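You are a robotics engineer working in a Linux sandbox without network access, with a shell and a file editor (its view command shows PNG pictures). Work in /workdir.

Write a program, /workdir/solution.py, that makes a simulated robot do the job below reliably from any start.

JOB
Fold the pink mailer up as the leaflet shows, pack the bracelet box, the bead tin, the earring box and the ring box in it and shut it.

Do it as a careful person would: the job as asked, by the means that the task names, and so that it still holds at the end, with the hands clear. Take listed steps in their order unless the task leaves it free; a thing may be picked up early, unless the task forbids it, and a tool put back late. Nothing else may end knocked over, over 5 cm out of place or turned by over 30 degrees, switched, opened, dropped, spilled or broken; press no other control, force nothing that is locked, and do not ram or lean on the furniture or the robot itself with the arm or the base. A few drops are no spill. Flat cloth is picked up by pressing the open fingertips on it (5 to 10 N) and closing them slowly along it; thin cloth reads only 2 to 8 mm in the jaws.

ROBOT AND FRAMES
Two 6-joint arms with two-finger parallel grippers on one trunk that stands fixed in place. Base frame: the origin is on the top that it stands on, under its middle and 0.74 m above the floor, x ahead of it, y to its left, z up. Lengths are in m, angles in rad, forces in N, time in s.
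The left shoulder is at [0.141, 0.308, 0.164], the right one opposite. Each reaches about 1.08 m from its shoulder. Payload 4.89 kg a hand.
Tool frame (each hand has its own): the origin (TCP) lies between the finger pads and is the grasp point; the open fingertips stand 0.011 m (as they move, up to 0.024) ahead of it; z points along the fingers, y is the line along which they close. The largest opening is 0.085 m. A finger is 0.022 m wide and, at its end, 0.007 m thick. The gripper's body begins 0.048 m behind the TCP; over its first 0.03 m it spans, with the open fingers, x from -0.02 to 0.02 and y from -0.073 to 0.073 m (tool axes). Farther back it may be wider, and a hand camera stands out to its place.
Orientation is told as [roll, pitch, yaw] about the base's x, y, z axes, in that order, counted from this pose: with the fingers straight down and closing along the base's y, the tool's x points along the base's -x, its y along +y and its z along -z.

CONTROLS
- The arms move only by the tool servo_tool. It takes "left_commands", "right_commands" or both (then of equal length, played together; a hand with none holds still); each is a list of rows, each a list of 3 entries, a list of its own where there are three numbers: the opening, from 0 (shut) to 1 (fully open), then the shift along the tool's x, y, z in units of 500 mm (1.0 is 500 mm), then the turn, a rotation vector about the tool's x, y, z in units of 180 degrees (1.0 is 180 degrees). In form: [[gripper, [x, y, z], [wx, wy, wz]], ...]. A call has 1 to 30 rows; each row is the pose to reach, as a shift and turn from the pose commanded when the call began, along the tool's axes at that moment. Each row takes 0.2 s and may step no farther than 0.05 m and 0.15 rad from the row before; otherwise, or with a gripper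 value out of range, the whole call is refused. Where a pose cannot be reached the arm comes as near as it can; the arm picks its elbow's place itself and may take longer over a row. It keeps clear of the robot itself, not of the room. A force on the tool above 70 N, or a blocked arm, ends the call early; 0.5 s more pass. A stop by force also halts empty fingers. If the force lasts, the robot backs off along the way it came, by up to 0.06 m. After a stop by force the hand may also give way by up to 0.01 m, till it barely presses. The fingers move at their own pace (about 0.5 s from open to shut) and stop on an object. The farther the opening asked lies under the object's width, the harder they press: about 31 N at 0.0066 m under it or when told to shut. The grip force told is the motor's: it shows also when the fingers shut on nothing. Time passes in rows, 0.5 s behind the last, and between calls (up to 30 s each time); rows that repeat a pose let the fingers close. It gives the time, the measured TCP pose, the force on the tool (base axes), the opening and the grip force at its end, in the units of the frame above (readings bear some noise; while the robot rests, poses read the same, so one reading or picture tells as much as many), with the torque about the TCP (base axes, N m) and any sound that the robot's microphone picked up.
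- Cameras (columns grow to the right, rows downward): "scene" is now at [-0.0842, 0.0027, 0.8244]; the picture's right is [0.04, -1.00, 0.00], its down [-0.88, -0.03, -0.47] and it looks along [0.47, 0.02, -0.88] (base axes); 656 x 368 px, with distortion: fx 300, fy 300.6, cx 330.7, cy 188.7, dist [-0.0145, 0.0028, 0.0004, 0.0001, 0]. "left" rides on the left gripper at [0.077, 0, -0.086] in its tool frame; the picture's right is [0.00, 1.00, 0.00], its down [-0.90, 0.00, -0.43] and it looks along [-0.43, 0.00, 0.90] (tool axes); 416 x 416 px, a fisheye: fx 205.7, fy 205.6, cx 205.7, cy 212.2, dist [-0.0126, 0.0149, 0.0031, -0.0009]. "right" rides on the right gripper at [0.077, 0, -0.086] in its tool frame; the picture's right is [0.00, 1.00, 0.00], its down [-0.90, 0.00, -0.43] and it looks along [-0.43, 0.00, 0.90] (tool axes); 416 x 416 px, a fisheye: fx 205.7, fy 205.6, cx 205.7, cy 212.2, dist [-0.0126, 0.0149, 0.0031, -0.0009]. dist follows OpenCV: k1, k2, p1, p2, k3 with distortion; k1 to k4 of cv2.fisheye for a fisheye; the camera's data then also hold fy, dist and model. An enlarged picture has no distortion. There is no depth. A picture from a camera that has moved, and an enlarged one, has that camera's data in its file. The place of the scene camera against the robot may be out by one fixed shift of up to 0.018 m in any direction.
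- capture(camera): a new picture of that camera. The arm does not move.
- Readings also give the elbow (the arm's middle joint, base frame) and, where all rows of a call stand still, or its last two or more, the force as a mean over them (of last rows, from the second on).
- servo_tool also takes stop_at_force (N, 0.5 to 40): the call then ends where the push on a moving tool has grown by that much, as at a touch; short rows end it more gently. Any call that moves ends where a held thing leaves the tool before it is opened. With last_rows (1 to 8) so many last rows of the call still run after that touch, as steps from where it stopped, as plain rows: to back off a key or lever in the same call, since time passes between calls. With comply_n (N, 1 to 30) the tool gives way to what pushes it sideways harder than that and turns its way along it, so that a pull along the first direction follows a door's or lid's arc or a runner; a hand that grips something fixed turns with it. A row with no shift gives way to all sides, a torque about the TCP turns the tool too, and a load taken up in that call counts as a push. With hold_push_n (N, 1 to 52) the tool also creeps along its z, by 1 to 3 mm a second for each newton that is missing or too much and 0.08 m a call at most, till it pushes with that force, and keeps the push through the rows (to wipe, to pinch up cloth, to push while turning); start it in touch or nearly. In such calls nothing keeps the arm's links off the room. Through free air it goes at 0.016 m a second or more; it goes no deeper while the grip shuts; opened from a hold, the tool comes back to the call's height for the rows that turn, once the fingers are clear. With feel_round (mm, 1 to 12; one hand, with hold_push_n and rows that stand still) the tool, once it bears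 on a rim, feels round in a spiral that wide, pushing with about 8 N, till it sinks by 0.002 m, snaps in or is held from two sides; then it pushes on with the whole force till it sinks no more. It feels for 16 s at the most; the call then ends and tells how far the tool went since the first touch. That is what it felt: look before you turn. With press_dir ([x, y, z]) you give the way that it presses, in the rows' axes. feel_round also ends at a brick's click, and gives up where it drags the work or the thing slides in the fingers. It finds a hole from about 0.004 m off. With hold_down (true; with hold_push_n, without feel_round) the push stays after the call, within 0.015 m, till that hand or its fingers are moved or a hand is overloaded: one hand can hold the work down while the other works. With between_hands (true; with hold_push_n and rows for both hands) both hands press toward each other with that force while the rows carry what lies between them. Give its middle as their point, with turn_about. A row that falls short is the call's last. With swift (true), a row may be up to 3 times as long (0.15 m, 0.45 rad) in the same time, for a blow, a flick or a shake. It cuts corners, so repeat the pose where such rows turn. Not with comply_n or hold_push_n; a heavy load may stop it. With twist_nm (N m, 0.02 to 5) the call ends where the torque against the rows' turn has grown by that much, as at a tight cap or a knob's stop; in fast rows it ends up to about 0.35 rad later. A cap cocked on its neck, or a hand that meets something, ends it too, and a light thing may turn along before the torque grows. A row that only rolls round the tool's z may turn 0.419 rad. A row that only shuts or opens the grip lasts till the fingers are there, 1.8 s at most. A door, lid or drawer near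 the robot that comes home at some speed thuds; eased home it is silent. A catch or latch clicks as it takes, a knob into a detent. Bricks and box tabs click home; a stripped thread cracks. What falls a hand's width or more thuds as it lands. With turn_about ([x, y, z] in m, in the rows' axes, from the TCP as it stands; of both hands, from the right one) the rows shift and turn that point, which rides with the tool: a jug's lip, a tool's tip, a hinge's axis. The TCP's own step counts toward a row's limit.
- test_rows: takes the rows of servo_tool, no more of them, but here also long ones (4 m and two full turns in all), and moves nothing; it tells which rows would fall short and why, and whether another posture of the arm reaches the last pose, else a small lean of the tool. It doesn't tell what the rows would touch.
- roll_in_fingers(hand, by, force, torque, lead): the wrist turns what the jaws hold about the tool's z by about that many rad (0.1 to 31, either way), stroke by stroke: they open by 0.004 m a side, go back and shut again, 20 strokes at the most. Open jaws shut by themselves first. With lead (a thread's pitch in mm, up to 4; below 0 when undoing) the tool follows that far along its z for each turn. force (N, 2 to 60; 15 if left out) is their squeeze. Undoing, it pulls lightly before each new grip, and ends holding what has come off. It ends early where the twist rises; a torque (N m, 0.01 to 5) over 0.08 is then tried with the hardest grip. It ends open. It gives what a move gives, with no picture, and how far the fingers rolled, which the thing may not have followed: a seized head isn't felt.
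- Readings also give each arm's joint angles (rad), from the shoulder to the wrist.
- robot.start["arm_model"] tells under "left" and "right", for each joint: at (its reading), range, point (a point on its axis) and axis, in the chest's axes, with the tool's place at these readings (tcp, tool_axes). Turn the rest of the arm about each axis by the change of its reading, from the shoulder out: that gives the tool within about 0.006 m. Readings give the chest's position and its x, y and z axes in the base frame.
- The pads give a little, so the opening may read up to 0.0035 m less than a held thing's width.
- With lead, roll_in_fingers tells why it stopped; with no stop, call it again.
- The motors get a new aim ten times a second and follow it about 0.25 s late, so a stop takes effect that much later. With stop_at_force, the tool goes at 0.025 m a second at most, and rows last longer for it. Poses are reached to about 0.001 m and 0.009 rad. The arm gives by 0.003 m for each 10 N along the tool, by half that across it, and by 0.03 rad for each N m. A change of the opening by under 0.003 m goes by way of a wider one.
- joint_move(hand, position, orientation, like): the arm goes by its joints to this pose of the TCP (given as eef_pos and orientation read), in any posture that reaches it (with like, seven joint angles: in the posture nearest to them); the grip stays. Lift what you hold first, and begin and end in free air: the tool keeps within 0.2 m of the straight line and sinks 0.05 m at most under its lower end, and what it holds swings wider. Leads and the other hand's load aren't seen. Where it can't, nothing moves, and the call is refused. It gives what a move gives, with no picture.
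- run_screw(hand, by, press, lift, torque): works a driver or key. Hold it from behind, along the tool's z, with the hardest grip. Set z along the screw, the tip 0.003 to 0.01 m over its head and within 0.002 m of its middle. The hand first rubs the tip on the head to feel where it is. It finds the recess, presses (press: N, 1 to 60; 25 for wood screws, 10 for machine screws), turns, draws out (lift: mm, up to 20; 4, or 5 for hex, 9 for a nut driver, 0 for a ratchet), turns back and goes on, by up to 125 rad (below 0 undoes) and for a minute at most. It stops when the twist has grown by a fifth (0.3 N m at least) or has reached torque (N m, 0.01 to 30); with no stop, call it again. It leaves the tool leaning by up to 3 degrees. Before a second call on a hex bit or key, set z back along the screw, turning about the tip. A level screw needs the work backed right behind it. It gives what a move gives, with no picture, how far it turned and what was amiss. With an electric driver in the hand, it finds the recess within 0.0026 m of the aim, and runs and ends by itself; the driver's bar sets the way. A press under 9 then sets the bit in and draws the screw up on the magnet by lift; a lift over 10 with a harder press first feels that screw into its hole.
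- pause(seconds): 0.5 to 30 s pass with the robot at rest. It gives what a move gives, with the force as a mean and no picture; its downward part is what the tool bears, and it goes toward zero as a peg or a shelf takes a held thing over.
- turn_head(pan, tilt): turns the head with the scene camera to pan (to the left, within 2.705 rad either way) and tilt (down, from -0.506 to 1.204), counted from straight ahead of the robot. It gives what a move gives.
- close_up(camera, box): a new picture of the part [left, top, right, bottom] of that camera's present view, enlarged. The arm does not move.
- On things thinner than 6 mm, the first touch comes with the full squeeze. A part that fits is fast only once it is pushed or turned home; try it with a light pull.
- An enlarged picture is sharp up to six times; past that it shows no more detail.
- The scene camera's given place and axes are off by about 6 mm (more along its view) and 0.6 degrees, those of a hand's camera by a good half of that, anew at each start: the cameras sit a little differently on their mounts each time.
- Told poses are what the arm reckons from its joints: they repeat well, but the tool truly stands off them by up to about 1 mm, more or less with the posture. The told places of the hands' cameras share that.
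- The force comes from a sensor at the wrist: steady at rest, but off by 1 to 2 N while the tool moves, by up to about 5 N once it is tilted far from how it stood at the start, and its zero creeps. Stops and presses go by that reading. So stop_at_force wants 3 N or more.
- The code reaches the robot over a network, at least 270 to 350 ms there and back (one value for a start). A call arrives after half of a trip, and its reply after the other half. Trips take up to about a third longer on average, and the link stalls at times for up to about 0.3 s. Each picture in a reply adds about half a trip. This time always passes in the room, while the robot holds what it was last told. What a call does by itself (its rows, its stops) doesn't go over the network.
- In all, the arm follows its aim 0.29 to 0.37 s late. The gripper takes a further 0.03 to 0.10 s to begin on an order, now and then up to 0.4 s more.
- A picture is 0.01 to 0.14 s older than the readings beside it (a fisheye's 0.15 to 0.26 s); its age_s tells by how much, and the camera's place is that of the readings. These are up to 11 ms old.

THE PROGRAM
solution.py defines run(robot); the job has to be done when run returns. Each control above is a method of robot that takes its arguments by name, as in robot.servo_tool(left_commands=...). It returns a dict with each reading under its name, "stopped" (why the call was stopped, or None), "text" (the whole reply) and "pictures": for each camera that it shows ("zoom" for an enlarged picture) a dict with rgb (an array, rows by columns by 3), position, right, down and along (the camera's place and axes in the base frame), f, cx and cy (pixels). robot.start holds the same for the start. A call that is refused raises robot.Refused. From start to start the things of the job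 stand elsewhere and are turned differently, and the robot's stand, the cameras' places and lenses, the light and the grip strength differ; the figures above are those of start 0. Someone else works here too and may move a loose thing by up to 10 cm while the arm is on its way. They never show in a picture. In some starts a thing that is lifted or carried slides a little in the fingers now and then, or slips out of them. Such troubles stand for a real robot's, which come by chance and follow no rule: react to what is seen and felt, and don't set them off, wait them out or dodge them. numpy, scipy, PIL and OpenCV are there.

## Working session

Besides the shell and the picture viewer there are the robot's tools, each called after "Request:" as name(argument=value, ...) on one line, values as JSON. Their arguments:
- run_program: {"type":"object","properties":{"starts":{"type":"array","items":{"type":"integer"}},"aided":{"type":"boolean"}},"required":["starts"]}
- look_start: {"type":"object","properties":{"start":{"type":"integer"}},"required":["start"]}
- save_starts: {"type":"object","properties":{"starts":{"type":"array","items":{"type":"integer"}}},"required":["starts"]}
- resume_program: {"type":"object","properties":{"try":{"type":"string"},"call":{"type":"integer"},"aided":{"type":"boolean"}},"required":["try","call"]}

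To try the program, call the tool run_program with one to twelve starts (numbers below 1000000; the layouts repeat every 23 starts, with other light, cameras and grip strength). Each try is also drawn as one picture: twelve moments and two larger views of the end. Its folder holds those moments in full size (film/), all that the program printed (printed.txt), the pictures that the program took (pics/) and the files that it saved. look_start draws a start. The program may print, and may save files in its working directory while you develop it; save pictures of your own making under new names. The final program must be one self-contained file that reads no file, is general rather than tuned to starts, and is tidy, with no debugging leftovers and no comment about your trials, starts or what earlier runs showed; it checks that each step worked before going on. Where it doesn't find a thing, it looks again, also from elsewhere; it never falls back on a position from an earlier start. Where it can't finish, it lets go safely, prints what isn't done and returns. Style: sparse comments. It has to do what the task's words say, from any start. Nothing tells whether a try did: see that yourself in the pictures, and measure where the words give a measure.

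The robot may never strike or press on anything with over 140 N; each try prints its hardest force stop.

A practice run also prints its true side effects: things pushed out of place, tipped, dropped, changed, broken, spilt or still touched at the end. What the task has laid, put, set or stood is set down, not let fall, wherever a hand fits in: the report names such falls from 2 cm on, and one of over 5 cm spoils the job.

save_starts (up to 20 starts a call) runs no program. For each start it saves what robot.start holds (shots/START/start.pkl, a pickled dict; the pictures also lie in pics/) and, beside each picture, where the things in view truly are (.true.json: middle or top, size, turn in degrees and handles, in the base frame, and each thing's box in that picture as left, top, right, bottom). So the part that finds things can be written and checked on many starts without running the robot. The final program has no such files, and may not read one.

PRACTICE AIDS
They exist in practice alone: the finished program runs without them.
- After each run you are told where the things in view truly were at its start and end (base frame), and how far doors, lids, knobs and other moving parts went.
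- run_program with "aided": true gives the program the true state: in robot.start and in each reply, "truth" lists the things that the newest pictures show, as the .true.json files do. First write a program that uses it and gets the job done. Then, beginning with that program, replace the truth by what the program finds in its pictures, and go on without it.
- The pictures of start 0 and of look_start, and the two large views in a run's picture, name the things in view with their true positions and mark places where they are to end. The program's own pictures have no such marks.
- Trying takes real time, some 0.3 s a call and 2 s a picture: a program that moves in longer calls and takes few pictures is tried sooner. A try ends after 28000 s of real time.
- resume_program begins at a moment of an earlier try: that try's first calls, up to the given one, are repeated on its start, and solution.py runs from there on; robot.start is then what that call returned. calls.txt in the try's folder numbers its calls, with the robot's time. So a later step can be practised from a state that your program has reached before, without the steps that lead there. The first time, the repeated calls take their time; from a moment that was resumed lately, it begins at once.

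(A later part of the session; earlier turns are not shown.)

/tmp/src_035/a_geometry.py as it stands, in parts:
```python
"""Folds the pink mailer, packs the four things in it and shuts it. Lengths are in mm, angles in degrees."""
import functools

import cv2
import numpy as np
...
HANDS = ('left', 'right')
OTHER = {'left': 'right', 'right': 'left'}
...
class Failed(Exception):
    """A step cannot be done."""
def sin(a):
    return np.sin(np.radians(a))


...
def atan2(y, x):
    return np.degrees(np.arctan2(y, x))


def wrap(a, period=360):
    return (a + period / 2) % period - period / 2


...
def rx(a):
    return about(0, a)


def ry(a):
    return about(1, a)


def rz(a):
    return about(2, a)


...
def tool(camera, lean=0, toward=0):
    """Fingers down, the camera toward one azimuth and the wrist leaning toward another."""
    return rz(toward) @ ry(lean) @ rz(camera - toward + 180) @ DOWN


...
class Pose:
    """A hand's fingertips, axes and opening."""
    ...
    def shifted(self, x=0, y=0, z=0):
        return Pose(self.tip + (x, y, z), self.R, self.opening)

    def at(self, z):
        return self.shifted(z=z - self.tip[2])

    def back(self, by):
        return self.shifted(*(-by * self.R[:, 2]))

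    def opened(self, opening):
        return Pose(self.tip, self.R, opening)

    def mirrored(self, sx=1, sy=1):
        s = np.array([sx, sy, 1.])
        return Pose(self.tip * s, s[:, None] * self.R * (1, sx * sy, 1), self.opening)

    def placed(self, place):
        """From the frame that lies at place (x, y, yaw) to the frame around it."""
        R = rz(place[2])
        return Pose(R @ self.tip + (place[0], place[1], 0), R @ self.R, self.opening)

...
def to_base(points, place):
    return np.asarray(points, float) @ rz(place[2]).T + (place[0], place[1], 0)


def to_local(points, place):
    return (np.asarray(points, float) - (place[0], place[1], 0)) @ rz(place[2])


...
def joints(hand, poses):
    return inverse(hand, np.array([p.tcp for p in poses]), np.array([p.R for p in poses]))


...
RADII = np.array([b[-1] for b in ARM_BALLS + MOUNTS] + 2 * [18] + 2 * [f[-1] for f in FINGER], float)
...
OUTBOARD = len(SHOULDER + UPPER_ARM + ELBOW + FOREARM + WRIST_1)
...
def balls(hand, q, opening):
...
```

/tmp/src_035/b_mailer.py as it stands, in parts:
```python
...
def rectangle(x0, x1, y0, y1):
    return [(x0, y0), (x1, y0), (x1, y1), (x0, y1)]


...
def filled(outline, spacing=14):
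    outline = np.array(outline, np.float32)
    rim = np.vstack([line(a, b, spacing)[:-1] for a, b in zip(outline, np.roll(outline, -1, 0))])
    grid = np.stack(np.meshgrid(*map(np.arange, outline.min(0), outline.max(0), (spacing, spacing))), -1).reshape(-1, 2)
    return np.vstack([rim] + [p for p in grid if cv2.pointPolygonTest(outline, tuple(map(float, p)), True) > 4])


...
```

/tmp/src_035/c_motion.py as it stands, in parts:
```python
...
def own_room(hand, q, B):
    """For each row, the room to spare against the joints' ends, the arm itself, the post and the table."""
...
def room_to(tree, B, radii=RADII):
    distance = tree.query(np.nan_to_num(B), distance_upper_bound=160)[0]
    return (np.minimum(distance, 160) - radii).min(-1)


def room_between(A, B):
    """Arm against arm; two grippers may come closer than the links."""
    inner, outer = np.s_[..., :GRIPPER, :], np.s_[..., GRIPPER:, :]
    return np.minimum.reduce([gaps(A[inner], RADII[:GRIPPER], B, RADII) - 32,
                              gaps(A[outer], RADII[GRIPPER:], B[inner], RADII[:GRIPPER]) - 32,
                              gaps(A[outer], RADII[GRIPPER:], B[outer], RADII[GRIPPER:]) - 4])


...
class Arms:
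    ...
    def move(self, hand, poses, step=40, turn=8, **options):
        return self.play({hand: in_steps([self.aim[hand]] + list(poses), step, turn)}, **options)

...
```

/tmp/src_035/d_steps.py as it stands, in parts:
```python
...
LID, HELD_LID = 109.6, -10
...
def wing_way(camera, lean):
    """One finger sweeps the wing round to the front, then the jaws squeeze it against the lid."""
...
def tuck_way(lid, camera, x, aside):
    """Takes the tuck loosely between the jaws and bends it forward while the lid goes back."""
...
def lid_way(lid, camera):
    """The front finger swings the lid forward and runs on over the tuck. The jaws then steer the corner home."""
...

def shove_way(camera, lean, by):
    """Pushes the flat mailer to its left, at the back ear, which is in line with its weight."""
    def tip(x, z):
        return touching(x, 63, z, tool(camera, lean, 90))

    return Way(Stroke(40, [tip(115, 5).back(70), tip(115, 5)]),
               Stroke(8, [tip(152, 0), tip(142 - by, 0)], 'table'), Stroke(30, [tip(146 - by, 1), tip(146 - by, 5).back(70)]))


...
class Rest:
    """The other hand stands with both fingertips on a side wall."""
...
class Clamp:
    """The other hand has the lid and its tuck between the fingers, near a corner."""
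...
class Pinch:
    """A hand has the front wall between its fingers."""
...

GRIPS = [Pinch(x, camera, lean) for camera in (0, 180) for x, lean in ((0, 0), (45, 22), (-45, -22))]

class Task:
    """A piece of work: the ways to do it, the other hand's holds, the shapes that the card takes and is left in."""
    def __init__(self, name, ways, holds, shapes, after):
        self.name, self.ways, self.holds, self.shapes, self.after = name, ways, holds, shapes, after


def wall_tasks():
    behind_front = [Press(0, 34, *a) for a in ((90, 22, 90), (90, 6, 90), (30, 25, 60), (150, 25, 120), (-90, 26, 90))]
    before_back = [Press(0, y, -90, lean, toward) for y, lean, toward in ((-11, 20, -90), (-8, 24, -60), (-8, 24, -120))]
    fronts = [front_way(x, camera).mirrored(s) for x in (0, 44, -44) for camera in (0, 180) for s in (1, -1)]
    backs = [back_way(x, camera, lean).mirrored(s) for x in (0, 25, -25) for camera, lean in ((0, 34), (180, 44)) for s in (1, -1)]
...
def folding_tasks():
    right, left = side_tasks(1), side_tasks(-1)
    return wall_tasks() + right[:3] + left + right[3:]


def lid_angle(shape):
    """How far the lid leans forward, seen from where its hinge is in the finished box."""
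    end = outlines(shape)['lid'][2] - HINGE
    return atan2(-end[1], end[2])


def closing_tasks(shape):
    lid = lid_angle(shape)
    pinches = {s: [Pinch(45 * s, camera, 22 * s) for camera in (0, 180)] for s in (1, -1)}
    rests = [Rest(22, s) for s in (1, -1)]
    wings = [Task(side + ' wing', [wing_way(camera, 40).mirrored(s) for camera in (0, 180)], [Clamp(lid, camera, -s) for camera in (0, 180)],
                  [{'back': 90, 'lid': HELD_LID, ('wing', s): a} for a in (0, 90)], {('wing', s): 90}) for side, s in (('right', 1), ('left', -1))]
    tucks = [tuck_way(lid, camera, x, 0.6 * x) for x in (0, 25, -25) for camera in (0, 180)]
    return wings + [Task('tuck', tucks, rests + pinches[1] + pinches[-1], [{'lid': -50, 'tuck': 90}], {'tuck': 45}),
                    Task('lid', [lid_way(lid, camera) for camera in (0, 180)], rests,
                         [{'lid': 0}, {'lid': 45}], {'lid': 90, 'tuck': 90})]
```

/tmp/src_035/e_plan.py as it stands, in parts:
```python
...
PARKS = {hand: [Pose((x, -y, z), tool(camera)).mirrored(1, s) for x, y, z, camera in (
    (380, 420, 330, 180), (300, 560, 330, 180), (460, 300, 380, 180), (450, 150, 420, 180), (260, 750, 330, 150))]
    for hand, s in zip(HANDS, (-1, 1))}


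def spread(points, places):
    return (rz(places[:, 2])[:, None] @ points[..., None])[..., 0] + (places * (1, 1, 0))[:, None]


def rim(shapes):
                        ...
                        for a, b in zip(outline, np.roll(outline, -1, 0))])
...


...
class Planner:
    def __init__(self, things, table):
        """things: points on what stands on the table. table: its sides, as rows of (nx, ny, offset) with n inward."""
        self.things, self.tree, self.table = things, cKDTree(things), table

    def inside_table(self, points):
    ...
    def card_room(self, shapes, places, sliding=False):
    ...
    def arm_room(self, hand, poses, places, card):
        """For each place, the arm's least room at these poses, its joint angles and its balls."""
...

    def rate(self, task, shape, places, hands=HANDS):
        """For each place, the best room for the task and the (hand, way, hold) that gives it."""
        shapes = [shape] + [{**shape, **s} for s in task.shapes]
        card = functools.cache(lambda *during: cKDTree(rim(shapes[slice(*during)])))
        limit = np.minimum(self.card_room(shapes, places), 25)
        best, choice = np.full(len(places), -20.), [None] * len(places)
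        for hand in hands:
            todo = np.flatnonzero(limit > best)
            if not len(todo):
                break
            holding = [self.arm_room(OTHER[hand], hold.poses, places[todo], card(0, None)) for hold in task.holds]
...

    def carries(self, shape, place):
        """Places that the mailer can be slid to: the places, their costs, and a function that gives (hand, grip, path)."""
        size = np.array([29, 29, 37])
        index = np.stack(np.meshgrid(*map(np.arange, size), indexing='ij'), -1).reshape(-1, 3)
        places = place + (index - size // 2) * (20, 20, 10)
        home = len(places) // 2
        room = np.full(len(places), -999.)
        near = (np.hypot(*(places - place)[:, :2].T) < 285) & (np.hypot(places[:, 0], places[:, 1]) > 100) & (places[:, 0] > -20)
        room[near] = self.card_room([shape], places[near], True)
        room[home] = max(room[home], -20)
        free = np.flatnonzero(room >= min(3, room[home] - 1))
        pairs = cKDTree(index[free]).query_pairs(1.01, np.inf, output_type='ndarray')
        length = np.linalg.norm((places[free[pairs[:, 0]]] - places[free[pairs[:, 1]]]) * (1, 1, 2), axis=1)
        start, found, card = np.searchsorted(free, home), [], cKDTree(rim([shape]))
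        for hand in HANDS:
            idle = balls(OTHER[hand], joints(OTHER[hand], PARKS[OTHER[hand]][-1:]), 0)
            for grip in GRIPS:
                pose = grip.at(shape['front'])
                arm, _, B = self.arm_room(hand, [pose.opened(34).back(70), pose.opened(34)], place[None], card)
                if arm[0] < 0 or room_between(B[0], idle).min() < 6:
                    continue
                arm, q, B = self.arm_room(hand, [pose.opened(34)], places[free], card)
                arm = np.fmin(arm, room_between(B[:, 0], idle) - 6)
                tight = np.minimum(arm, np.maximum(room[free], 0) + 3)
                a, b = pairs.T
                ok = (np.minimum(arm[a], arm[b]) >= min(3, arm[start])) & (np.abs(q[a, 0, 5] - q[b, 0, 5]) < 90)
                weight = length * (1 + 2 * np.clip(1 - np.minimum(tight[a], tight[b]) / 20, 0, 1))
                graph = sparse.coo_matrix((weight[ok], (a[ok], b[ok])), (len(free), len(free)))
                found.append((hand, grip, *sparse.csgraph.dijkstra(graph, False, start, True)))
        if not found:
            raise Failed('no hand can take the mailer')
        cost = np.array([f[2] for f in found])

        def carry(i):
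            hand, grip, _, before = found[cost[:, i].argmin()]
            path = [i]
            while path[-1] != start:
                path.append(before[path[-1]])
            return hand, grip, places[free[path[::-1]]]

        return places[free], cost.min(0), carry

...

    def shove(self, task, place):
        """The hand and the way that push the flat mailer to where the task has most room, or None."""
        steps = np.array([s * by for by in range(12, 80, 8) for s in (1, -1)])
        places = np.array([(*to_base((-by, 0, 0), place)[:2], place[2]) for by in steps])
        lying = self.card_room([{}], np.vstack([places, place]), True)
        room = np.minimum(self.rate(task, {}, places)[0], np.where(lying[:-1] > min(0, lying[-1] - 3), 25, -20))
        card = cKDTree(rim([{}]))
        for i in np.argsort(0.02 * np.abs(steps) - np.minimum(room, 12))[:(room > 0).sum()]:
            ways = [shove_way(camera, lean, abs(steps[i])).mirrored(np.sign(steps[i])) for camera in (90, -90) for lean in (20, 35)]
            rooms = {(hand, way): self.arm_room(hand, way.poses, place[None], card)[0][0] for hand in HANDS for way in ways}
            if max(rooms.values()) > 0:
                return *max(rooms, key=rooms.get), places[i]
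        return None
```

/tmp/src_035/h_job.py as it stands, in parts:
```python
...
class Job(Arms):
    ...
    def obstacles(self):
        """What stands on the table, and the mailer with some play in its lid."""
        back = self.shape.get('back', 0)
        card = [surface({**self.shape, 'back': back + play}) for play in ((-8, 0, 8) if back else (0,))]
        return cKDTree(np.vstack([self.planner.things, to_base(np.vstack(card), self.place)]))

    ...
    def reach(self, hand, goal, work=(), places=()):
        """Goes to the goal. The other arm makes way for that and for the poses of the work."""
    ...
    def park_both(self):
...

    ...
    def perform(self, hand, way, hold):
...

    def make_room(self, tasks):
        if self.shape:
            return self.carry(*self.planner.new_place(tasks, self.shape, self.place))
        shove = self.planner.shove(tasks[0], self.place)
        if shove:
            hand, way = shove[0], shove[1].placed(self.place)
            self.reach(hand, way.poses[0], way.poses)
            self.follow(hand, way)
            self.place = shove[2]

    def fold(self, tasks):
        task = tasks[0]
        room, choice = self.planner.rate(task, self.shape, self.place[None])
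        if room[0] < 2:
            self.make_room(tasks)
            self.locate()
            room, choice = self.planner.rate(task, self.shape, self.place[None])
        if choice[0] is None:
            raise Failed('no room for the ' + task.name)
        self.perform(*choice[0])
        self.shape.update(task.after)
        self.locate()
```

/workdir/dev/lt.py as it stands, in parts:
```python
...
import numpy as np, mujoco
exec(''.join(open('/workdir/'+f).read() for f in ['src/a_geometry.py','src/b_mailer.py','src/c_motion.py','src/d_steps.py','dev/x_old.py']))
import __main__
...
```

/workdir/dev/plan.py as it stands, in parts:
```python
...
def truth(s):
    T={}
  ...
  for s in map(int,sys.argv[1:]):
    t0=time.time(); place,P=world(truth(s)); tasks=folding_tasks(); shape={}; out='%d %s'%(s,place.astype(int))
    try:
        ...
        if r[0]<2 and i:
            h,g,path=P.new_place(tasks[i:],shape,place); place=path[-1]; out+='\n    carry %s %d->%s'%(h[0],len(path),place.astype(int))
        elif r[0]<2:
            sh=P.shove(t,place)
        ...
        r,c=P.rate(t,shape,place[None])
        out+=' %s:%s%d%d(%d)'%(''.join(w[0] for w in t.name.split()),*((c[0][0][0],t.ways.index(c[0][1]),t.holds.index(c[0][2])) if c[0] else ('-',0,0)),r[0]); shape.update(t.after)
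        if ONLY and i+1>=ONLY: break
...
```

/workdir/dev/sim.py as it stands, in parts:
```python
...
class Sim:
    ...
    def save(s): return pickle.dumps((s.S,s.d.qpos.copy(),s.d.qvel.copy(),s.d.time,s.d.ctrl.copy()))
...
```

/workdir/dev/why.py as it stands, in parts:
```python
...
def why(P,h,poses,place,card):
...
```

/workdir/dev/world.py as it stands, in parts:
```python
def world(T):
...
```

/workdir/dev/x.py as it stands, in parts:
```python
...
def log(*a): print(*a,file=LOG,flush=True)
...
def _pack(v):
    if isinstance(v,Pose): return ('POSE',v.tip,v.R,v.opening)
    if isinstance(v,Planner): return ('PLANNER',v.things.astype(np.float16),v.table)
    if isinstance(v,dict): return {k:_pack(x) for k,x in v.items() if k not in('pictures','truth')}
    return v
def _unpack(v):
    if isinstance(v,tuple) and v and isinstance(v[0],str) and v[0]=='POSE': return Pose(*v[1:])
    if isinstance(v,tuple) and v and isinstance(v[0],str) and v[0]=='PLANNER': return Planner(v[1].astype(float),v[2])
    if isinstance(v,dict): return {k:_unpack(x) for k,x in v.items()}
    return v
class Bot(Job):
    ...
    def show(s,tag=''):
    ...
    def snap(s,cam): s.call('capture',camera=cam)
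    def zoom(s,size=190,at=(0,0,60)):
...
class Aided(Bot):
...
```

```bash
cd /workdir; sleep 100; cat /tmp/pa.txt | tail -n +17; cat > dev/p3.py <<'E'
from why import *
for s,place in ((11,(89,203,-83)),(15,(69,204,-85)),(17,(71,172,-111)),(21,(64,210,-81))):
    _,P=world(truth(s)); place=np.array(place,float); shape={'front':88}; card=cKDTree(rim([shape])); print(s,place,P.card_room([shape],place[None],True))
    for h in HANDS:
        idle = balls(OTHER[h], joints(OTHER[h], PARKS[OTHER[h]][-1:]), 0)
        for g in GRIPS:
            p=g.at(88); ps=[p.opened(34).back(70),p.opened(34)]; arm,_,B=P.arm_room(h,ps,place[None],card)
            print('  ',h,g.x,'%.0f idle %.0f'%(arm[0],room_between(B[0],idle).min()),why(P,h,ps,place,card))
E
dev/py dev/p3.py
```

```text
    carry l 7->[214 135 -87] rbe:r03(25) rfe:r13(11) row:r03(22)
    carry l 18->[274 195  83] lbe:r02(10) lfe:r02(9) low:r02(10)
    carry l 4->[274 135  93] liw:r00(18)
    carry l 8->[214  75 163] riw:l04(14) 121s
7 [ 43 153 -78] shove r->[ 30 211 -78] fw:l12(11) FAILED found no place for the back wall 4s
11 [ 89. 203. -83.] [-0.83085604]
   left 0 -0 idle 386 self=-0@1 ped=6@1
   left 45 -22 idle 236 post=-22@1
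   left -45 -999 idle nan joint=nan@0q1 self=nan@0 ped=nan@0 post=nan@0 table=nan@0 card=-3@0el
   left 0 -1 idle 386 self=-1@1 ped=6@1
   left 45 -7 idle 236 post=-7@0
   left -45 -999 idle nan joint=nan@0q1 self=nan@0 ped=nan@0 post=nan@0 table=nan@0 card=-3@0el
   right 0 -5 idle 78 post=-5@1
   right 45 -45 idle 167 post=-45@1
   right -45 8 idle -42 post=8@0
   right 0 -5 idle 61 post=-5@1
   right 45 -45 idle 133 post=-45@1
   right -45 8 idle -42 post=8@0
15 [ 69. 204. -85.] [16.63057901]
   left 0 0 idle 394 self=0@1 ped=7@1
   left 45 -43 idle 247 post=-43@0
   left -45 -999 idle nan joint=nan@0q1 self=nan@0 ped=nan@0 post=nan@0 table=nan@0 card=-29@0el
   left 0 -2 idle 394 self=-2@1 ped=7@1
   left 45 -28 idle 247 post=-28@0
   left -45 -999 idle nan joint=nan@0q1 self=nan@0 ped=nan@0 post=nan@0 table=nan@0 card=-29@0el
   right 0 -6 idle 85 post=-6@1
   right 45 -63 idle 173 post=-63@1
   right -45 7 idle -40 post=7@0
   right 0 -6 idle 70 post=-6@1
   right 45 -63 idle 140 post=-63@1
   right -45 7 idle -40 post=7@0
17 [  71.  172. -111.] [14.88898146]
   left 0 -0 idle 391 self=-0@1 ped=7@1
   left 45 -46 idle 270 post=-46@0
   left -45 -999 idle nan joint=nan@0q1 self=nan@0 ped=nan@0 post=nan@0 table=nan@0 card=-35@0el
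   left 0 -0 idle 391 self=-0@1 ped=7@1
   left 45 -46 idle 270 post=-46@0
   left -45 -999 idle nan joint=nan@0q1 self=nan@0 ped=nan@0 post=nan@0 table=nan@0 card=-35@0el
   right 0 -8 idle 84 post=-8@1
   right 45 -56 idle 182 post=-56@0
   right -45 12 idle -42 post=12@0
   right 0 -8 idle 51 post=-8@1
   right 45 -56 idle 144 post=-56@0
   right -45 12 idle -50 post=12@0
21 [ 64. 210. -81.] [10.49417725]
   left 0 1 idle 395 self=1@1 ped=7@1
   left 45 -33 idle 248 joint=-4@0q6 post=-33@0
   left -45 -999 idle nan joint=nan@0q1 self=nan@0 ped=nan@0 post=nan@0 table=nan@0 card=-20@0el
   left 0 -5 idle 395 self=-5@1 ped=7@1
   left 45 -21 idle 248 post=-21@0
   left -45 -999 idle nan joint=nan@0q1 self=nan@0 ped=nan@0 post=nan@0 table=nan@0 card=-20@0el
   right 0 -5 idle 86 post=-5@1
   right 45 -61 idle 171 post=-61@1
   right -45 8 idle -32 post=8@0
   right 0 -5 idle 77 post=-5@1
   right 45 -61 idle 140 post=-61@1
   right -45 8 idle -32 post=8@0
```

```bash
cd /workdir; cat /tmp/pa.txt | cut -c1-200; cat dev/cam.py; python3 -c "
from PIL import Image; import json
W=Image.new('RGB',(1640,1104))
for s in range(23):
    im=Image.open(f'shots/{s}/pics/000_scene.png').resize((410,230)).crop((0,23,410,207)) if 0 else Image.open(f'shots/{s}/pics/000_scene.png').resize((328,184))
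    W.paste(im,((s%5)*328,(s//5)*184))
W.crop((0,0,1640,920)).save('m1.png')"
```

```text
1 [  56  175 -106] fw:l90(4)
    carry l 3->[  96  155 -116] bw:r01(7)
    carry l 7->[216 135 -86] rbe:r03(22) rfe:r13(15) row:r02(17)
    carry r 19->[316 155  94] lbe:r04(13) lfe:r14(8) low:r04(13) liw:r00(13)
    carry l 8->[236  75 164] riw:l04(25) 58s
3 [ 41 151 -83] shove r->[ 34 202 -83] fw:l12(11)
    carry l 4->[  74  162 -113] bw:r21(2)
    carry l 7->[114 162 -53] rbe:r03(25) rfe:r13(7) row:r03(25)
    carry l 14->[294 182  77] lbe:r02(16) lfe:r22(25) low:r02(25)
    carry l 3->[294 142  87] liw:r00(17)
    carry l 8->[274  22 157] riw:l04(22) 67s
5 [ 96 150 -95] shove l->[ 99 185 -95] fw:l90(12)
    carry l 5->[ 99 145 -65] bw:r62(3)
    carry l 12->[ 319  225 -105] rbe:r13(6) rfe:r03(6) row:r02(6) lbe:l10(6) lfe:l10(6) low:l00(6) liw:l00(6) riw:r04(12) 19s
6 [ 98 136 -87] shove l->[ 94 195 -87] fw:l90(9)
    carry l 4->[  94  155 -117] bw:r41(4)
    carry l 7->[214 135 -87] rbe:r03(25) rfe:r13(11) row:r03(22)
    carry l 18->[274 195  83] lbe:r02(10) lfe:r02(9) low:r02(10)
    carry l 4->[274 135  93] liw:r00(18)
    carry l 8->[214  75 163] riw:l04(14) 121s
7 [ 43 153 -78] shove r->[ 30 211 -78] fw:l12(11) FAILED found no place for the back wall 4s
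9 [ 45 180 -87] shove r->[ 43 199 -87] fw:l42(13)
    carry l 18->[263 139  83] bw:l52(7)
    carry r 13->[ 23 159   3] rbe:r04(17) rfe:r04(17) row:r04(14) lbe:l10(20) lfe:l30(19)
    carry r 7->[143 159   3] low:l00(25)
    carry r 12->[ 263  159 -107] liw:l00(21) riw:r04(8) 59s
import numpy as np, cv2, json, pickle
from PIL import Image
def load(path):
    d=json.load(open(path.replace('.png','.json'))); d={k:(np.array(v) if isinstance(v,list) else v) for k,v in d.items()}
    d['rgb']=np.array(Image.open(path).convert('RGB')); return d
def project(p,P):
    P=np.asarray(P,float); d=P-p['position']
    x=d@p['right']; y=d@p['down']; z=d@p['along']
    fy=p.get('fy',p['f']); k=p.get('dist')
    if p.get('model')=='fisheye':
        r=np.hypot(x,y)+1e-12; t=np.arctan2(r,z); t2=t*t
        s=t*(1+t2*(k[0]+t2*(k[1]+t2*(k[2]+t2*k[3]))))/r
        u,v=x*s,y*s
    else:
        z=np.where(z>1e-3,z,1e-3); u,v=x/z,y/z
        if k is not None:
            r2=u*u+v*v; s=1+k[0]*r2+k[1]*r2*r2+k[4]*r2**3
            u,v=u*s+2*k[2]*u*v+k[3]*(r2+2*u*u), v*s+k[2]*(r2+2*v*v)+2*k[3]*u*v
    return np.stack([u*p['f']+p['cx'],v*fy+p['cy']],-1)
def topview(p,x0,x1,y0,y1,res=0.002,z=0.0,grid=0.1):
    xs=np.arange(x1,x0,-res); ys=np.arange(y1,y0,-res)
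    X,Y=np.meshgrid(xs,ys,indexing='ij'); uv=project(p,np.stack([X,Y,np.full_like(X,z)],-1)).astype(np.float32)
    im=cv2.remap(p['rgb'],uv[...,0],uv[...,1],cv2.INTER_LINEAR)
    if grid:
        for gx in np.arange(np.ceil(x0/grid)*grid,x1,grid):
            for gy in np.arange(np.ceil(y0/grid)*grid,y1,grid):
                o=abs(gx)+abs(gy)<1e-6
                cv2.circle(im,(int(round((y1-gy)/res)),int(round((x1-gx)/res))),4 if o else 1,(255,0,0) if o else (255,255,0),-1)
    return im
def montage(ims,n,path):
    h=max(i.shape[0] for i in ims); w=max(i.shape[1] for i in ims)
    W=np.zeros((h*((len(ims)+n-1)//n),w*n,3),np.uint8)
    for i,m in enumerate(ims): W[h*(i//n):h*(i//n)+m.shape[0],w*(i%n):w*(i%n)+m.shape[1]]=m
    Image.fromarray(W).save(path)
```

View /workdir/m1.png

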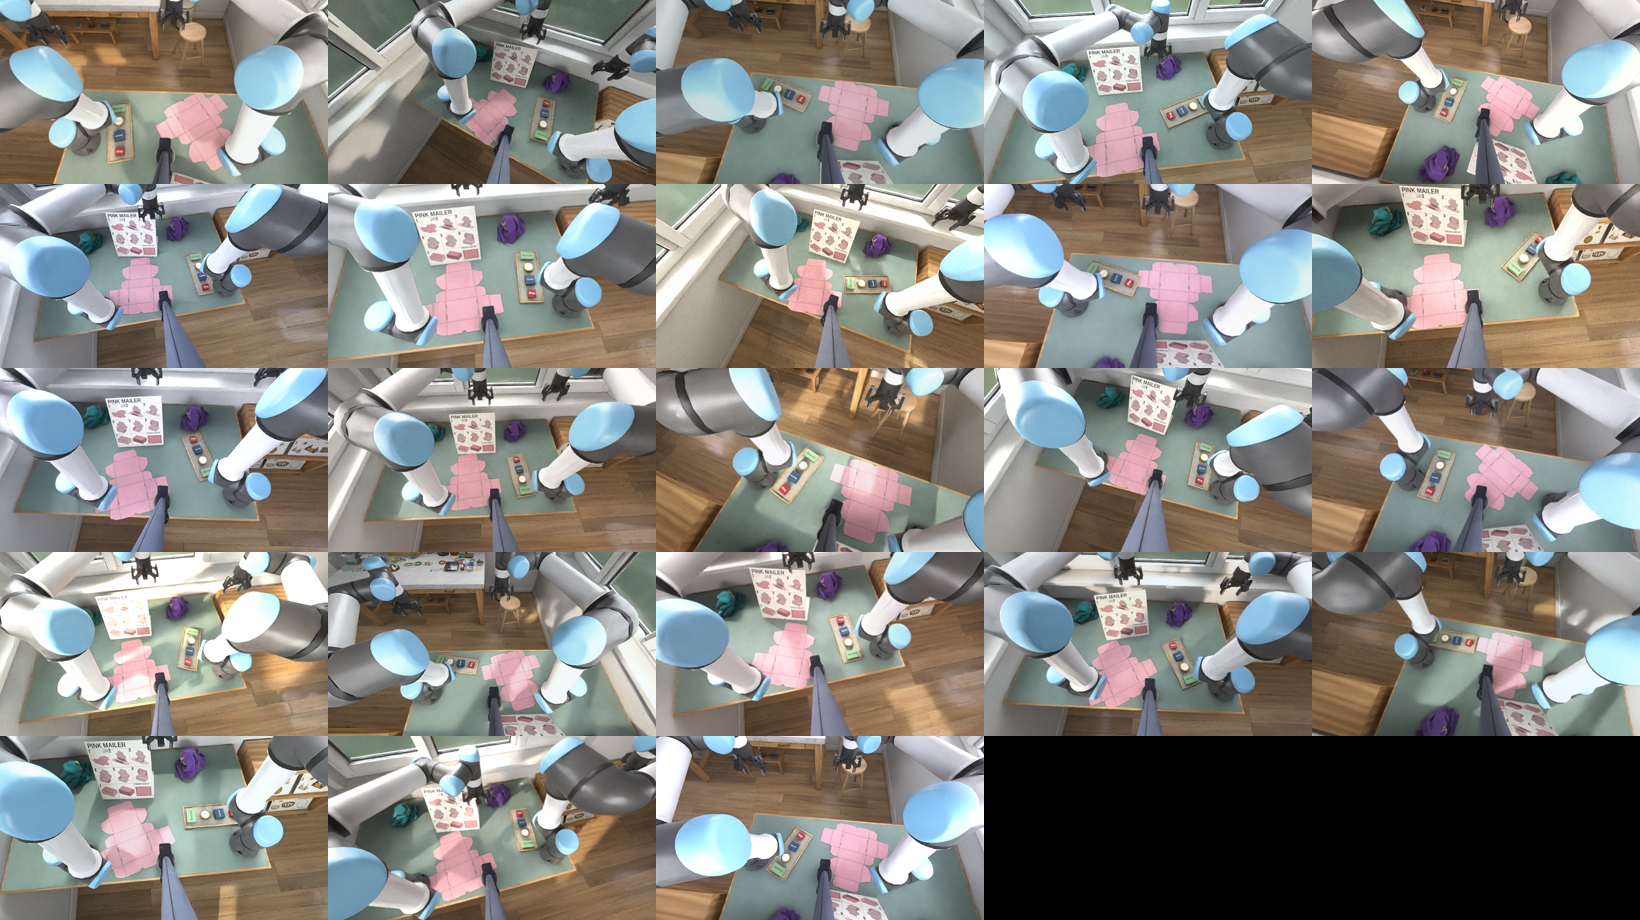

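```bash
cd /workdir; python3 - <<'E'
p='src/d_steps.py'; s=open(p).read()
s=s.replace('''def shove_way(''','''class Thing:
    """Something to pack: its width between the jaws, length and height, and its spot in the box."""

    def __init__(self, name, size, spot, tilt, symmetry):
        self.name, self.size, self.spot, self.tilt, self.symmetry = name, size, np.array(spot), tilt, symmetry
        self.grip = size[2] - (10 if tilt else 14)
        self.at = None

    def picks(self, pitch):
        x, y, z, yaw = self.at
        return [Pose((x, y, z + self.grip), rz(yaw + turn) @ rx(pitch) @ tool(-90), self.size[0] + 18)
                for turn in range(0, 360, self.symmetry)]

    def put(self, pitch):
        """The lower things go in tilted, which keeps the finger's heel over the side wall."""
        tip = self.spot + self.size[0] / 2 * sin(abs(self.tilt)) * Z + self.grip * ry(self.tilt) @ Z
        return Pose(tip, ry(self.tilt) @ rx(pitch) @ tool(-90), self.size[0] - 7)


def goods():
    return [Thing('bracelet box', (47, 77, 20), (-38, 0, 1.7), 10, 180), Thing('bead tin', (56, 56, 22), (33, 0, 1.7), -10, 30),
            Thing('earring box', (52, 52, 22), (-35, 0, 21.7), 0, 90), Thing('ring box', (42, 42, 21), (33, 0, 23.7), 0, 90)]


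def shove_way(''')
s=s.replace("GRIPS = [Pinch(x, camera, lean) for camera in (0, 180) for x, lean in ((0, 0), (45, 22), (-45, -22))]",
"GRIPS = [Pinch(x, camera, lean) for camera in (0, 180) for x, lean in ((0, 0), (30, 7), (-30, -7), (45, 22), (-45, -22))]")
s=s.replace('''        self.name, self.ways, self.holds, self.shapes, self.after = name, ways, holds, shapes, after
''','''        self.name, self.ways, self.holds, self.shapes, self.after = name, ways, holds, shapes, after


class Packing:
    def __init__(self, thing):
        self.name, self.thing, self.after = thing.name, thing, {}
''')
a=s.index("def closing_tasks(shape):")
s=s[:a]+'''def closing_tasks(lid, things):
    pinches = {s: [Pinch(45 * s, camera, 22 * s) for camera in (0, 180)] for s in (1, -1)}
    rests = [Rest(22, s) for s in (1, -1)]
    wings = [Task(side + ' wing', [wing_way(camera, 40).mirrored(s) for camera in (0, 180)], [Clamp(lid, camera, -s) for camera in (0, 180)],
                  [{'back': 90, 'lid': HELD_LID, ('wing', s): a} for a in (0, 90)], {('wing', s): 90, 'lid': -23})
             for side, s in (('right', 1), ('left', -1))]
    tucks = [tuck_way(lid, camera, x, 0.6 * x) for x in (0, 25, -25) for camera in (0, 180)]
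    tuck = Task('tuck', tucks, rests + pinches[1] + pinches[-1], [{'lid': -50, 'tuck': 90}], {'tuck': 45, 'lid': -30})
    shut = Task('lid', [lid_way(lid, camera) for camera in (0, 180)], rests, [{'lid': 0}, {'lid': 45}], {'lid': 90, 'tuck': 90})
    return wings + [tuck] + [Packing(thing) for thing in things] + [shut]
'''
open(p,'w').write(s)

p='src/e_plan.py'; s=open(p).read()
s=s.replace('''    def __init__(self, things, table):
        """things: points on what stands on the table. table: its sides, as rows of (nx, ny, offset) with n inward."""
        self.things, self.tree, self.table = things, cKDTree(things), table
''','''    def __init__(self, clutter, table, things):
        """clutter: points on what stands on the table. table: its sides, as rows of (nx, ny, offset) with n inward."""
        self.clutter, self.table, self.things = clutter, table, things
        self.update()

    def update(self):
        self.points = np.vstack([self.clutter] + [thing.points() for thing in self.things if thing.at is not None])
        self.tree = cKDTree(self.points)
''')
s=s.replace('''    def rate(self, task, shape, places, hands=HANDS):
        """For each place, the best room for the task and the (hand, way, hold) that gives it."""
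''','''    def rate_packing(self, thing, shape, places):
        """For each place, the best room for fetching and putting, and the (hand, pick, pitch) that gives it."""
        card = cKDTree(rim([shape]))
        others = cKDTree(np.vstack([t.points() for t in self.things if t is not thing and t.at is not None]
                                   + [self.clutter[self.clutter[:, 2] > thing.at[2] + thing.grip - 2]]))
        limit = np.minimum(self.card_room([shape], places), 25)
        best, choice = np.full(len(places), -20.), [None] * len(places)
        for hand, pitch in ((hand, pitch) for pitch in (8, 0, 20, 32) for hand in HANDS):
            put = thing.put(pitch)
            room = np.minimum(limit, self.arm_room(hand, [put, put.at(LIFTED)], places, card)[0])
            for pick in thing.picks(pitch):
                q = joints(hand, [pick, pick.at(LIFTED)])
                B = balls(hand, q, pick.opening)
                fetch = min(own_room(hand, q, B).min(), room_to(others, B[0, OUTBOARD:], RADII[OUTBOARD:]) + 12)
                i = np.flatnonzero(np.minimum(room, fetch) > best + 2)
                local = (B - (places[i] * (1, 1, 0))[:, None, None]) @ rz(places[i, 2])[:, None]
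                both = np.minimum(np.minimum(room[i], fetch), room_to(card, local).min(1) - 8)
                for k in np.flatnonzero(both > best[i] + 2):
                    best[i[k]], choice[i[k]] = both[k], (hand, pick, pitch)
        return best, choice

    def rate(self, task, shape, places, hands=HANDS):
        """For each place, the best room for the task and the (hand, way, hold) that gives it."""
        if isinstance(task, Packing):
            return self.rate_packing(task.thing, shape, places)
''')
a=s.index("    def carries("); b=s.index("    def shove(")
s=s[:a]+'''    def carries(self, shape, place):
        """Places that the mailer can be slid to: the places, their costs, and a function that gives the legs of the way."""
        size = np.array([29, 29, 45])
        index = np.stack(np.meshgrid(*map(np.arange, size), indexing='ij'), -1).reshape(-1, 3)
        places = place + (index - size // 2) * (20, 20, 10)
        home = len(places) // 2
        room = np.full(len(places), -999.)
        near = (np.hypot(*(places - place)[:, :2].T) < 285) & (np.hypot(places[:, 0], places[:, 1]) > 100) & (places[:, 0] > -20)
        room[near] = self.card_room([shape], places[near], True)
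        room[home] = max(room[home], -20)
        free = np.flatnonzero(room >= min(3, room[home] - 1))
        places, room, start, n = places[free], room[free], np.searchsorted(free, home), len(free)
        a, b = cKDTree(index[free]).query_pairs(1.01, np.inf, output_type='ndarray').T
        length = np.linalg.norm((places[a] - places[b]) * (1, 1, 2), axis=1)
        holders, card, edges = [(hand, grip) for hand in HANDS for grip in GRIPS], cKDTree(rim([shape])), []
        for k, (hand, grip) in enumerate(holders, 1):
            idle = balls(OTHER[hand], joints(OTHER[hand], PARKS[OTHER[hand]][-1:]), 0)
            pose = grip.at(shape['front']).opened(34)
            arm, q, B = self.arm_room(hand, [pose], places, card)
            arm = np.fmin(arm, room_between(B[:, 0], idle) - 6)
            tight = np.minimum(arm, np.maximum(room, 0) + 3)
            ok = (np.minimum(arm[a], arm[b]) >= 1) & (np.abs(q[a, 0, 5] - q[b, 0, 5]) < 90)
            weight = length * (1 + 2 * np.clip(1 - np.minimum(tight[a], tight[b]) / 20, 0, 1))
            edges.append((weight[ok], a[ok] + k * n, b[ok] + k * n))
            ends = np.flatnonzero(arm >= 1)
            ends = ends[self.arm_room(hand, [pose.back(70)], places[ends], card)[0] >= 1]
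            edges.append((np.full(len(ends), REGRIP / 2), ends, ends + k * n))
        weight, a, b = map(np.concatenate, zip(*edges))
        cost, before = sparse.csgraph.dijkstra(sparse.coo_matrix((weight, (a, b)), 2 * [n * (len(holders) + 1)]), False, start, True)

        def legs(i):
            nodes = [i]
            while nodes[0] != start:
                nodes.insert(0, before[nodes[0]])
            return [(*holders[k - 1], places[np.array(list(run)) % n]) for k, run in itertools.groupby(nodes, lambda j: j // n) if k]

        cost[start] = np.inf
        return places, cost[:n], legs

    def new_place(self, tasks, shape, place):
        """The legs of a carry to a near place that suits the first task and as many of the next ones as it can."""
        places, cost, legs = self.carries(shape, place)
        order = np.argsort(cost)[:np.isfinite(cost).sum()]
        good, room = order[:0], np.full(len(places), 25.)
        for part in np.array_split(order, len(order) // 400 + 1):
            room[part] = self.rate(tasks[0], shape, places[part])[0]
            good = np.append(good, part[room[part] > 1])
            if (room[good] > 8).sum() > 150:
                break
        if not len(good):
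            raise Failed('found no place for the ' + tasks[0].name)
        count = np.zeros(len(places))
        left = good
        for done, task in zip(tasks, tasks[1:]):
            shape = {**shape, **done.after}
            left = left[self.rate(task, shape, places[left])[0] > 5]
            count[left] += 1
            if not len(left):
                break
        return legs(good[np.argmax(25 * np.minimum(room[good], 14) + 90 * count[good] - 0.5 * cost[good])])

'''+s[b:]
s=s.replace("\n\ndef spread(","REGRIP, LIFTED = 400, 115\n\n\ndef spread(",1).replace("    for hand, s in zip(HANDS, (-1, 1))}\nREGRIP","    for hand, s in zip(HANDS, (-1, 1))}\nREGRIP")
open(p,'w').write(s)
p='src/d_steps.py'; s=open(p).read()
s=s.replace('''    def picks(self, pitch):''','''    def points(self):
        top = filled(np.array(rectangle(-0.5, 0.5, -0.5, 0.5)) * self.size[:2], 10)
        if self.symmetry < 90:
            top *= np.minimum(1, self.size[0] / 2 / np.linalg.norm(top, axis=1, keepdims=True).clip(1))
        return to_base(np.column_stack([top, np.full(len(top), self.at[2] + self.size[2] - 3)]), self.at[[0, 1, 3]])

    def picks(self, pitch):''')
open(p,'w').write(s)
p='src/a_geometry.py'; s=open(p).read()
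s=s.replace("import functools\n","import functools\nimport itertools\n")
open(p,'w').write(s)
p='src/h_job.py'; s=open(p).read()
s=s.replace("self.planner.things, to_base","self.planner.points, to_base")
s=s.replace('''            return self.carry(*self.planner.new_place(tasks, self.shape, self.place))
''','''            for leg in self.planner.new_place(tasks, self.shape, self.place):
                self.carry(*leg)
            return
''')
s=s.replace('''    def make_room(self''','''    def pack(self, thing, hand, pick, pitch):
        put = thing.put(pitch).placed(self.place)
        self.reach(hand, pick.at(LIFTED), [pick, put, put.at(LIFTED)])
        self.check_thing(thing, hand)
        self.move(hand, [pick.shifted(z=thing.size[2])])
        self.move(hand, [pick], 10, stop_at_force=8)
        self.move(hand, 3 * [pick.opened(put.opening)], 20)
        thing.at = None
        self.planner.update()
        self.move(hand, [pick.opened(put.opening).at(LIFTED)], 25)
        self.reach(hand, put.at(LIFTED))
        self.check_thing(thing, hand)
        self.move(hand, [put.shifted(z=9)], 25)
        self.move(hand, [put.shifted(z=-3)], 4, stop_at_force=3)
        self.move(hand, 3 * [self.aim[hand].opened(thing.size[0] + 8)], 20)
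        self.move(hand, [self.aim[hand].back(16), self.aim[hand].back(30).at(LIFTED)], 25)

    def make_room(self''')
s=s.replace('''        self.perform(*choice[0])
''','''        if isinstance(task, Packing):
            self.pack(task.thing, *choice[0])
        else:
            self.perform(*choice[0])
''')
open(p,'w').write(s)
E
sed -n 1,12p src/e_plan.py
cat > dev/world.py <<'E'
def true_thing(T,t):
    m=T[t.name]; return np.array([m['centre'][0]*1e3,m['centre'][1]*1e3,m['foot_top_z'][0]*1e3,m['yaw']+90])
def world(T):
    m=T['pink mailer']; place=np.array([m['centre'][0]*1e3,m['centre'][1]*1e3,m['yaw']]); A=T['ring box']['centre'][1]<0
    a,b=[np.array(T[n]['centre'])*1e3 for n in ('bracelet box','ring box')]; c=(a+b)/2; tray=(c[0],c[1],atan2(*(b-a)[1::-1]))
    G=lambda *r:np.stack(np.meshgrid(*r),-1).reshape(-1,len(r))
    P=[to_base(G(np.linspace(-160,160,33),np.linspace(-65,65,14),[0,10]),tray)]
    if 'mailer leaflet' in T: l=T['mailer leaflet']; lp=(l['centre'][0]*1e3,l['centre'][1]*1e3,l['yaw'])
    else: lp=(-175,-124,91)
    U=G(np.linspace(-150,150,31),np.linspace(0,1,30)); P.append(to_base(np.c_[U[:,0],-96+U[:,1]*150,265*U[:,1]],lp))
    if A: P.append(G(np.linspace(490,680,12),np.linspace(-315,-100,12),[30,100]))
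    things=goods()
    for t in things: t.at=true_thing(T,t)
    return place,Planner(np.vstack(P),np.array([[1,0,-70],[-1,0,-680]] if A else [[1,0,-370],[-1,0,-380]],float),things)
E
python3 - <<'E'
p='/workdir/dev/plan.py'; s=open(p).read()
s=s.replace("tasks=folding_tasks(); shape","tasks=folding_tasks()+closing_tasks(-26,P.things); shape")
s=s.replace("h,g,path=P.new_place(tasks[i:],shape,place); place=path[-1]; out+='\\n    carry %s %d->%s'%(h[0],len(path),place.astype(int))","""out+='\\n    carry'
            for h,g,path in P.new_place(tasks[i:],shape,place): place=path[-1]; out+=' %s%d*%d->%s'%(h[0],GRIPS.index(g),len(path),place.astype(int))""")
s=s.replace("*((c[0][0][0],t.ways.index(c[0][1]),t.holds.index(c[0][2])) if c[0] else ('-',0,0)),r[0]); shape.update(t.after)","*(('-',0,0) if not c[0] else (c[0][0][0],0,c[0][2]) if isinstance(t,Packing) else (c[0][0][0],t.ways.index(c[0][1]),t.holds.index(c[0][2]))),r[0]); shape.update(t.after)\n        if isinstance(t,Packing): t.thing.at=None; P.update()")
open(p,'w').write(s)
p='/workdir/dev/x.py'; s=open(p).read()
s=s.replace("('PLANNER',v.things.astype(np.float16),v.table)","('PLANNER',v.clutter.astype(np.float16),v.table,[t.at for t in v.things])")
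s=s.replace("return Planner(v[1].astype(float),v[2])","""
        things=goods()
        for t,at in zip(things,v[3] if len(v)>3 else ()): t.at=at
        return Planner(v[1].astype(float),v[2],things)""")
open(p,'w').write(s)
E
cat > dev/e5.py <<'E'
class Fine(Aided):
    def check_thing(s,thing,hand):
        s.snap(hand); s.show('look'); t=s.T[thing.name]; log('    ',thing.name,to_local(np.array(t['centre'])*1000,s.place),wrap(t['yaw']-s.place[2]),t.get('tilt'))
    def locate(s):
        s.zoom(150); s.shape.update({k:v for k,v in s.angles.items() if k in('back','lid','tuck')}); Aided.locate(s)
        for t in s.planner.things: t=s.T[t.name]; log('    ',t['name'],to_local(np.array(t['centre'])*1000,s.place),wrap(t['yaw']-s.place[2]),t.get('tilt'))
BOT=Fine
def script(b):
    T0=dict(b.T); T0['pink mailer']=b.T['pink mailer']; b.planner=world(T0)[1]
    b.shape.update({k:v for k,v in b.angles.items() if k in('back','lid','tuck')})
    for i in range(3,8):
        T=closing_tasks(lid_angle(b.shape),b.planner.things); log('==',T[i].name); b.fold(T[i:])
    b.park_both(); b.zoom(130); b.show('end'); log(b.angles)
E
(dev/py dev/plan.py 12 0 2 4 8 14 16 19 22 1 3 5 > /tmp/pa.txt 2>&1 &) ; (dev/py dev/plan.py 7 11 15 17 21 6 9 10 13 18 20 > /tmp/pb.txt 2>&1 &); sleep 45; cat /tmp/pa.txt /tmp/pb.txt; dev/mk.sh v.py,e5.py 034_start12 213
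```

```text
# Where the mailer has to lie for a piece of work, and how it gets there.

FIXED_BALLS = np.vstack([POST_BALLS[:18], *PEDESTAL.values()])
FIXED_RADII = np.concatenate([POST_RADII[:18], PEDESTAL_RADII, PEDESTAL_RADII])
PARKS = {hand: [Pose((x, -y, z), tool(camera)).mirrored(1, s) for x, y, z, camera in (
    (380, 420, 330, 180), (300, 560, 330, 180), (460, 300, 380, 180), (450, 150, 420, 180), (260, 750, 330, 150))]
    for hand, s in zip(HANDS, (-1, 1))}
REGRIP, LIFTED = 400, 115
```

Request:
resume_program(try="034_start12", call=213, aided=true)

```text
start 12: the program ran to its end; ended at 658 s after 30 calls; force stops 0; side effects: none; picture: runs/036_start12/film.png
truly, at the start (base frame, m): pink mailer middle [0.247, -0.132, 0.001], turned 93.0 degrees; bracelet box middle [0.273, 0.222, 0.016], turned -104.0 degrees; pink mailer inside top [0.243, -0.133, 0.002], turned 93.0 degrees; bead tin middle [0.198, 0.238, 0.017], turned -107.0 degrees; earring box middle [0.12, 0.255, 0.017], turned -98.0 degrees; ring box middle [0.042, 0.273, 0.017], turned -106.0 degrees; pink mailer right front ear middle [0.327, -0.02, 0.001], turned to -0.0 degrees (shut 90.0, open 0.0); pink mailer front wall middle [0.334, -0.128, 0.001], turned to 0.0 degrees (shut 90.0, open 0.0); pink mailer right outer wall middle [0.242, -0.016, 0.001], turned to -0.0 degrees (shut 90.0, open 0.0); pink mailer right wall top middle [0.24, 0.018, 0.001], turned to 0.0 degrees (shut 90.0, open 0.0); pink mailer left front ear middle [0.338, -0.236, 0.001], turned to -0.0 degrees (shut 90.0, open 0.0); pink mailer right inner wall middle [0.239, 0.051, 0.001], turned to 0.0 degrees (shut 90.0, open 0.0); pink mailer left outer wall middle [0.253, -0.249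, 0.001], turned to -0.0 degrees (shut 90.0, open 0.0); pink mailer right back ear middle [0.157, -0.028, 0.001], turned to 0.0 degrees (shut 90.0, open 0.0); pink mailer back wall middle [0.16, -0.137, 0.001], turned to -0.0 degrees (shut 90.0, open 0.0); pink mailer left wall top middle [0.255, -0.283, 0.001], turned to 0.0 degrees (shut 90.0, open 0.0)
truly, at the end (base frame, m): pink mailer middle [0.267, -0.143, 0.001], turned -76.0 degrees; bracelet box middle [0.256, -0.102, 0.012], turned -166.0 degrees; pink mailer inside top [0.271, -0.142, 0.002], turned -76.0 degrees; bead tin middle [0.274, -0.175, 0.013], turned 131.0 degrees; earring box middle [0.12, 0.255, 0.017], turned -98.0 degrees; ring box middle [0.042, 0.273, 0.017], turned -106.0 degrees; order tray middle [0.154, 0.248, 0.006], turned -102.0 degrees; pink mailer left wall top middle [0.247, -0.062, 0.063], turned to 89.5 degrees (shut 90.0, open 0.0); pink mailer left outer wall middle [0.247, -0.06, 0.032], turned to 89.6 degrees (shut 90.0, open 0.0); pink mailer left front ear middle [0.217, -0.07, 0.03], turned to 89.5 degrees (shut 90.0, open 0.0); pink mailer left lid wing middle [0.309, -0.054, 0.123], turned to 91.3 degrees (shut 90.0, open 0.0); pink mailer left inner wall middle [0.248, -0.065, 0.033], turned to 89.8 degrees (shut 90.0, open 0.0); pink mailer tuck flap middle [0.366, -0.119, 0.186], turned to 41.9 degrees (shut 90.0, open 0.0); purple beaded t-shirt middle [-0.284, 0.201, 0.034], its own corners (two of the hem, then the upper outer ends) [[-0.204, 0.209, 0.001], [-0.275, 0.197, 0.001], [-0.333, 0.299, 0.001], [-0.229, 0.125, 0.001]], the middle of its top edge [-0.371, 0.225, 0.008], 20% lying open; pink mailer front wall middle [0.213, -0.157, 0.032], turned to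 89.9 degrees (shut 90.0, open 0.0); pink mailer lid middle [0.346, -0.124, 0.111], turned to -30.0 degrees (shut 90.0, open 0.0)
truly, parts that move: pink mailer right front ear turns from 90 (shut) to 0 (open) degrees: -0 at the start, -0 to -0 on the way, -0 at the end; pink mailer front wall turns from 90 (shut) to 0 (open) degrees: 0 at the start, 0 to 89.9 on the way, 89.9 at the end; pink mailer right outer wall turns from 90 (shut) to 0 (open) degrees: -0 at the start, -0 to 89.6 on the way, 89.6 at the end; pink mailer right wall top turns from 90 (shut) to 0 (open) degrees: 0 at the start, 0 to 92.5 on the way, 92.4 at the end; pink mailer left front ear turns from 90 (shut) to 0 (open) degrees: -0 at the start, -0 to 89.5 on the way, 89.5 at the end; pink mailer right inner wall turns from 90 (shut) to 0 (open) degrees: 0 at the start, 0 to 87.2 on the way, 87.2 at the end; pink mailer left outer wall turns from 90 (shut) to 0 (open) degrees: -0 at the start, -0 to 89.6 on the way, 89.6 at the end; pink mailer right back ear turns from 90 (shut) to 0 (open) degrees: 0 at the start, 0 to 0 on the way, 0 at the end
```

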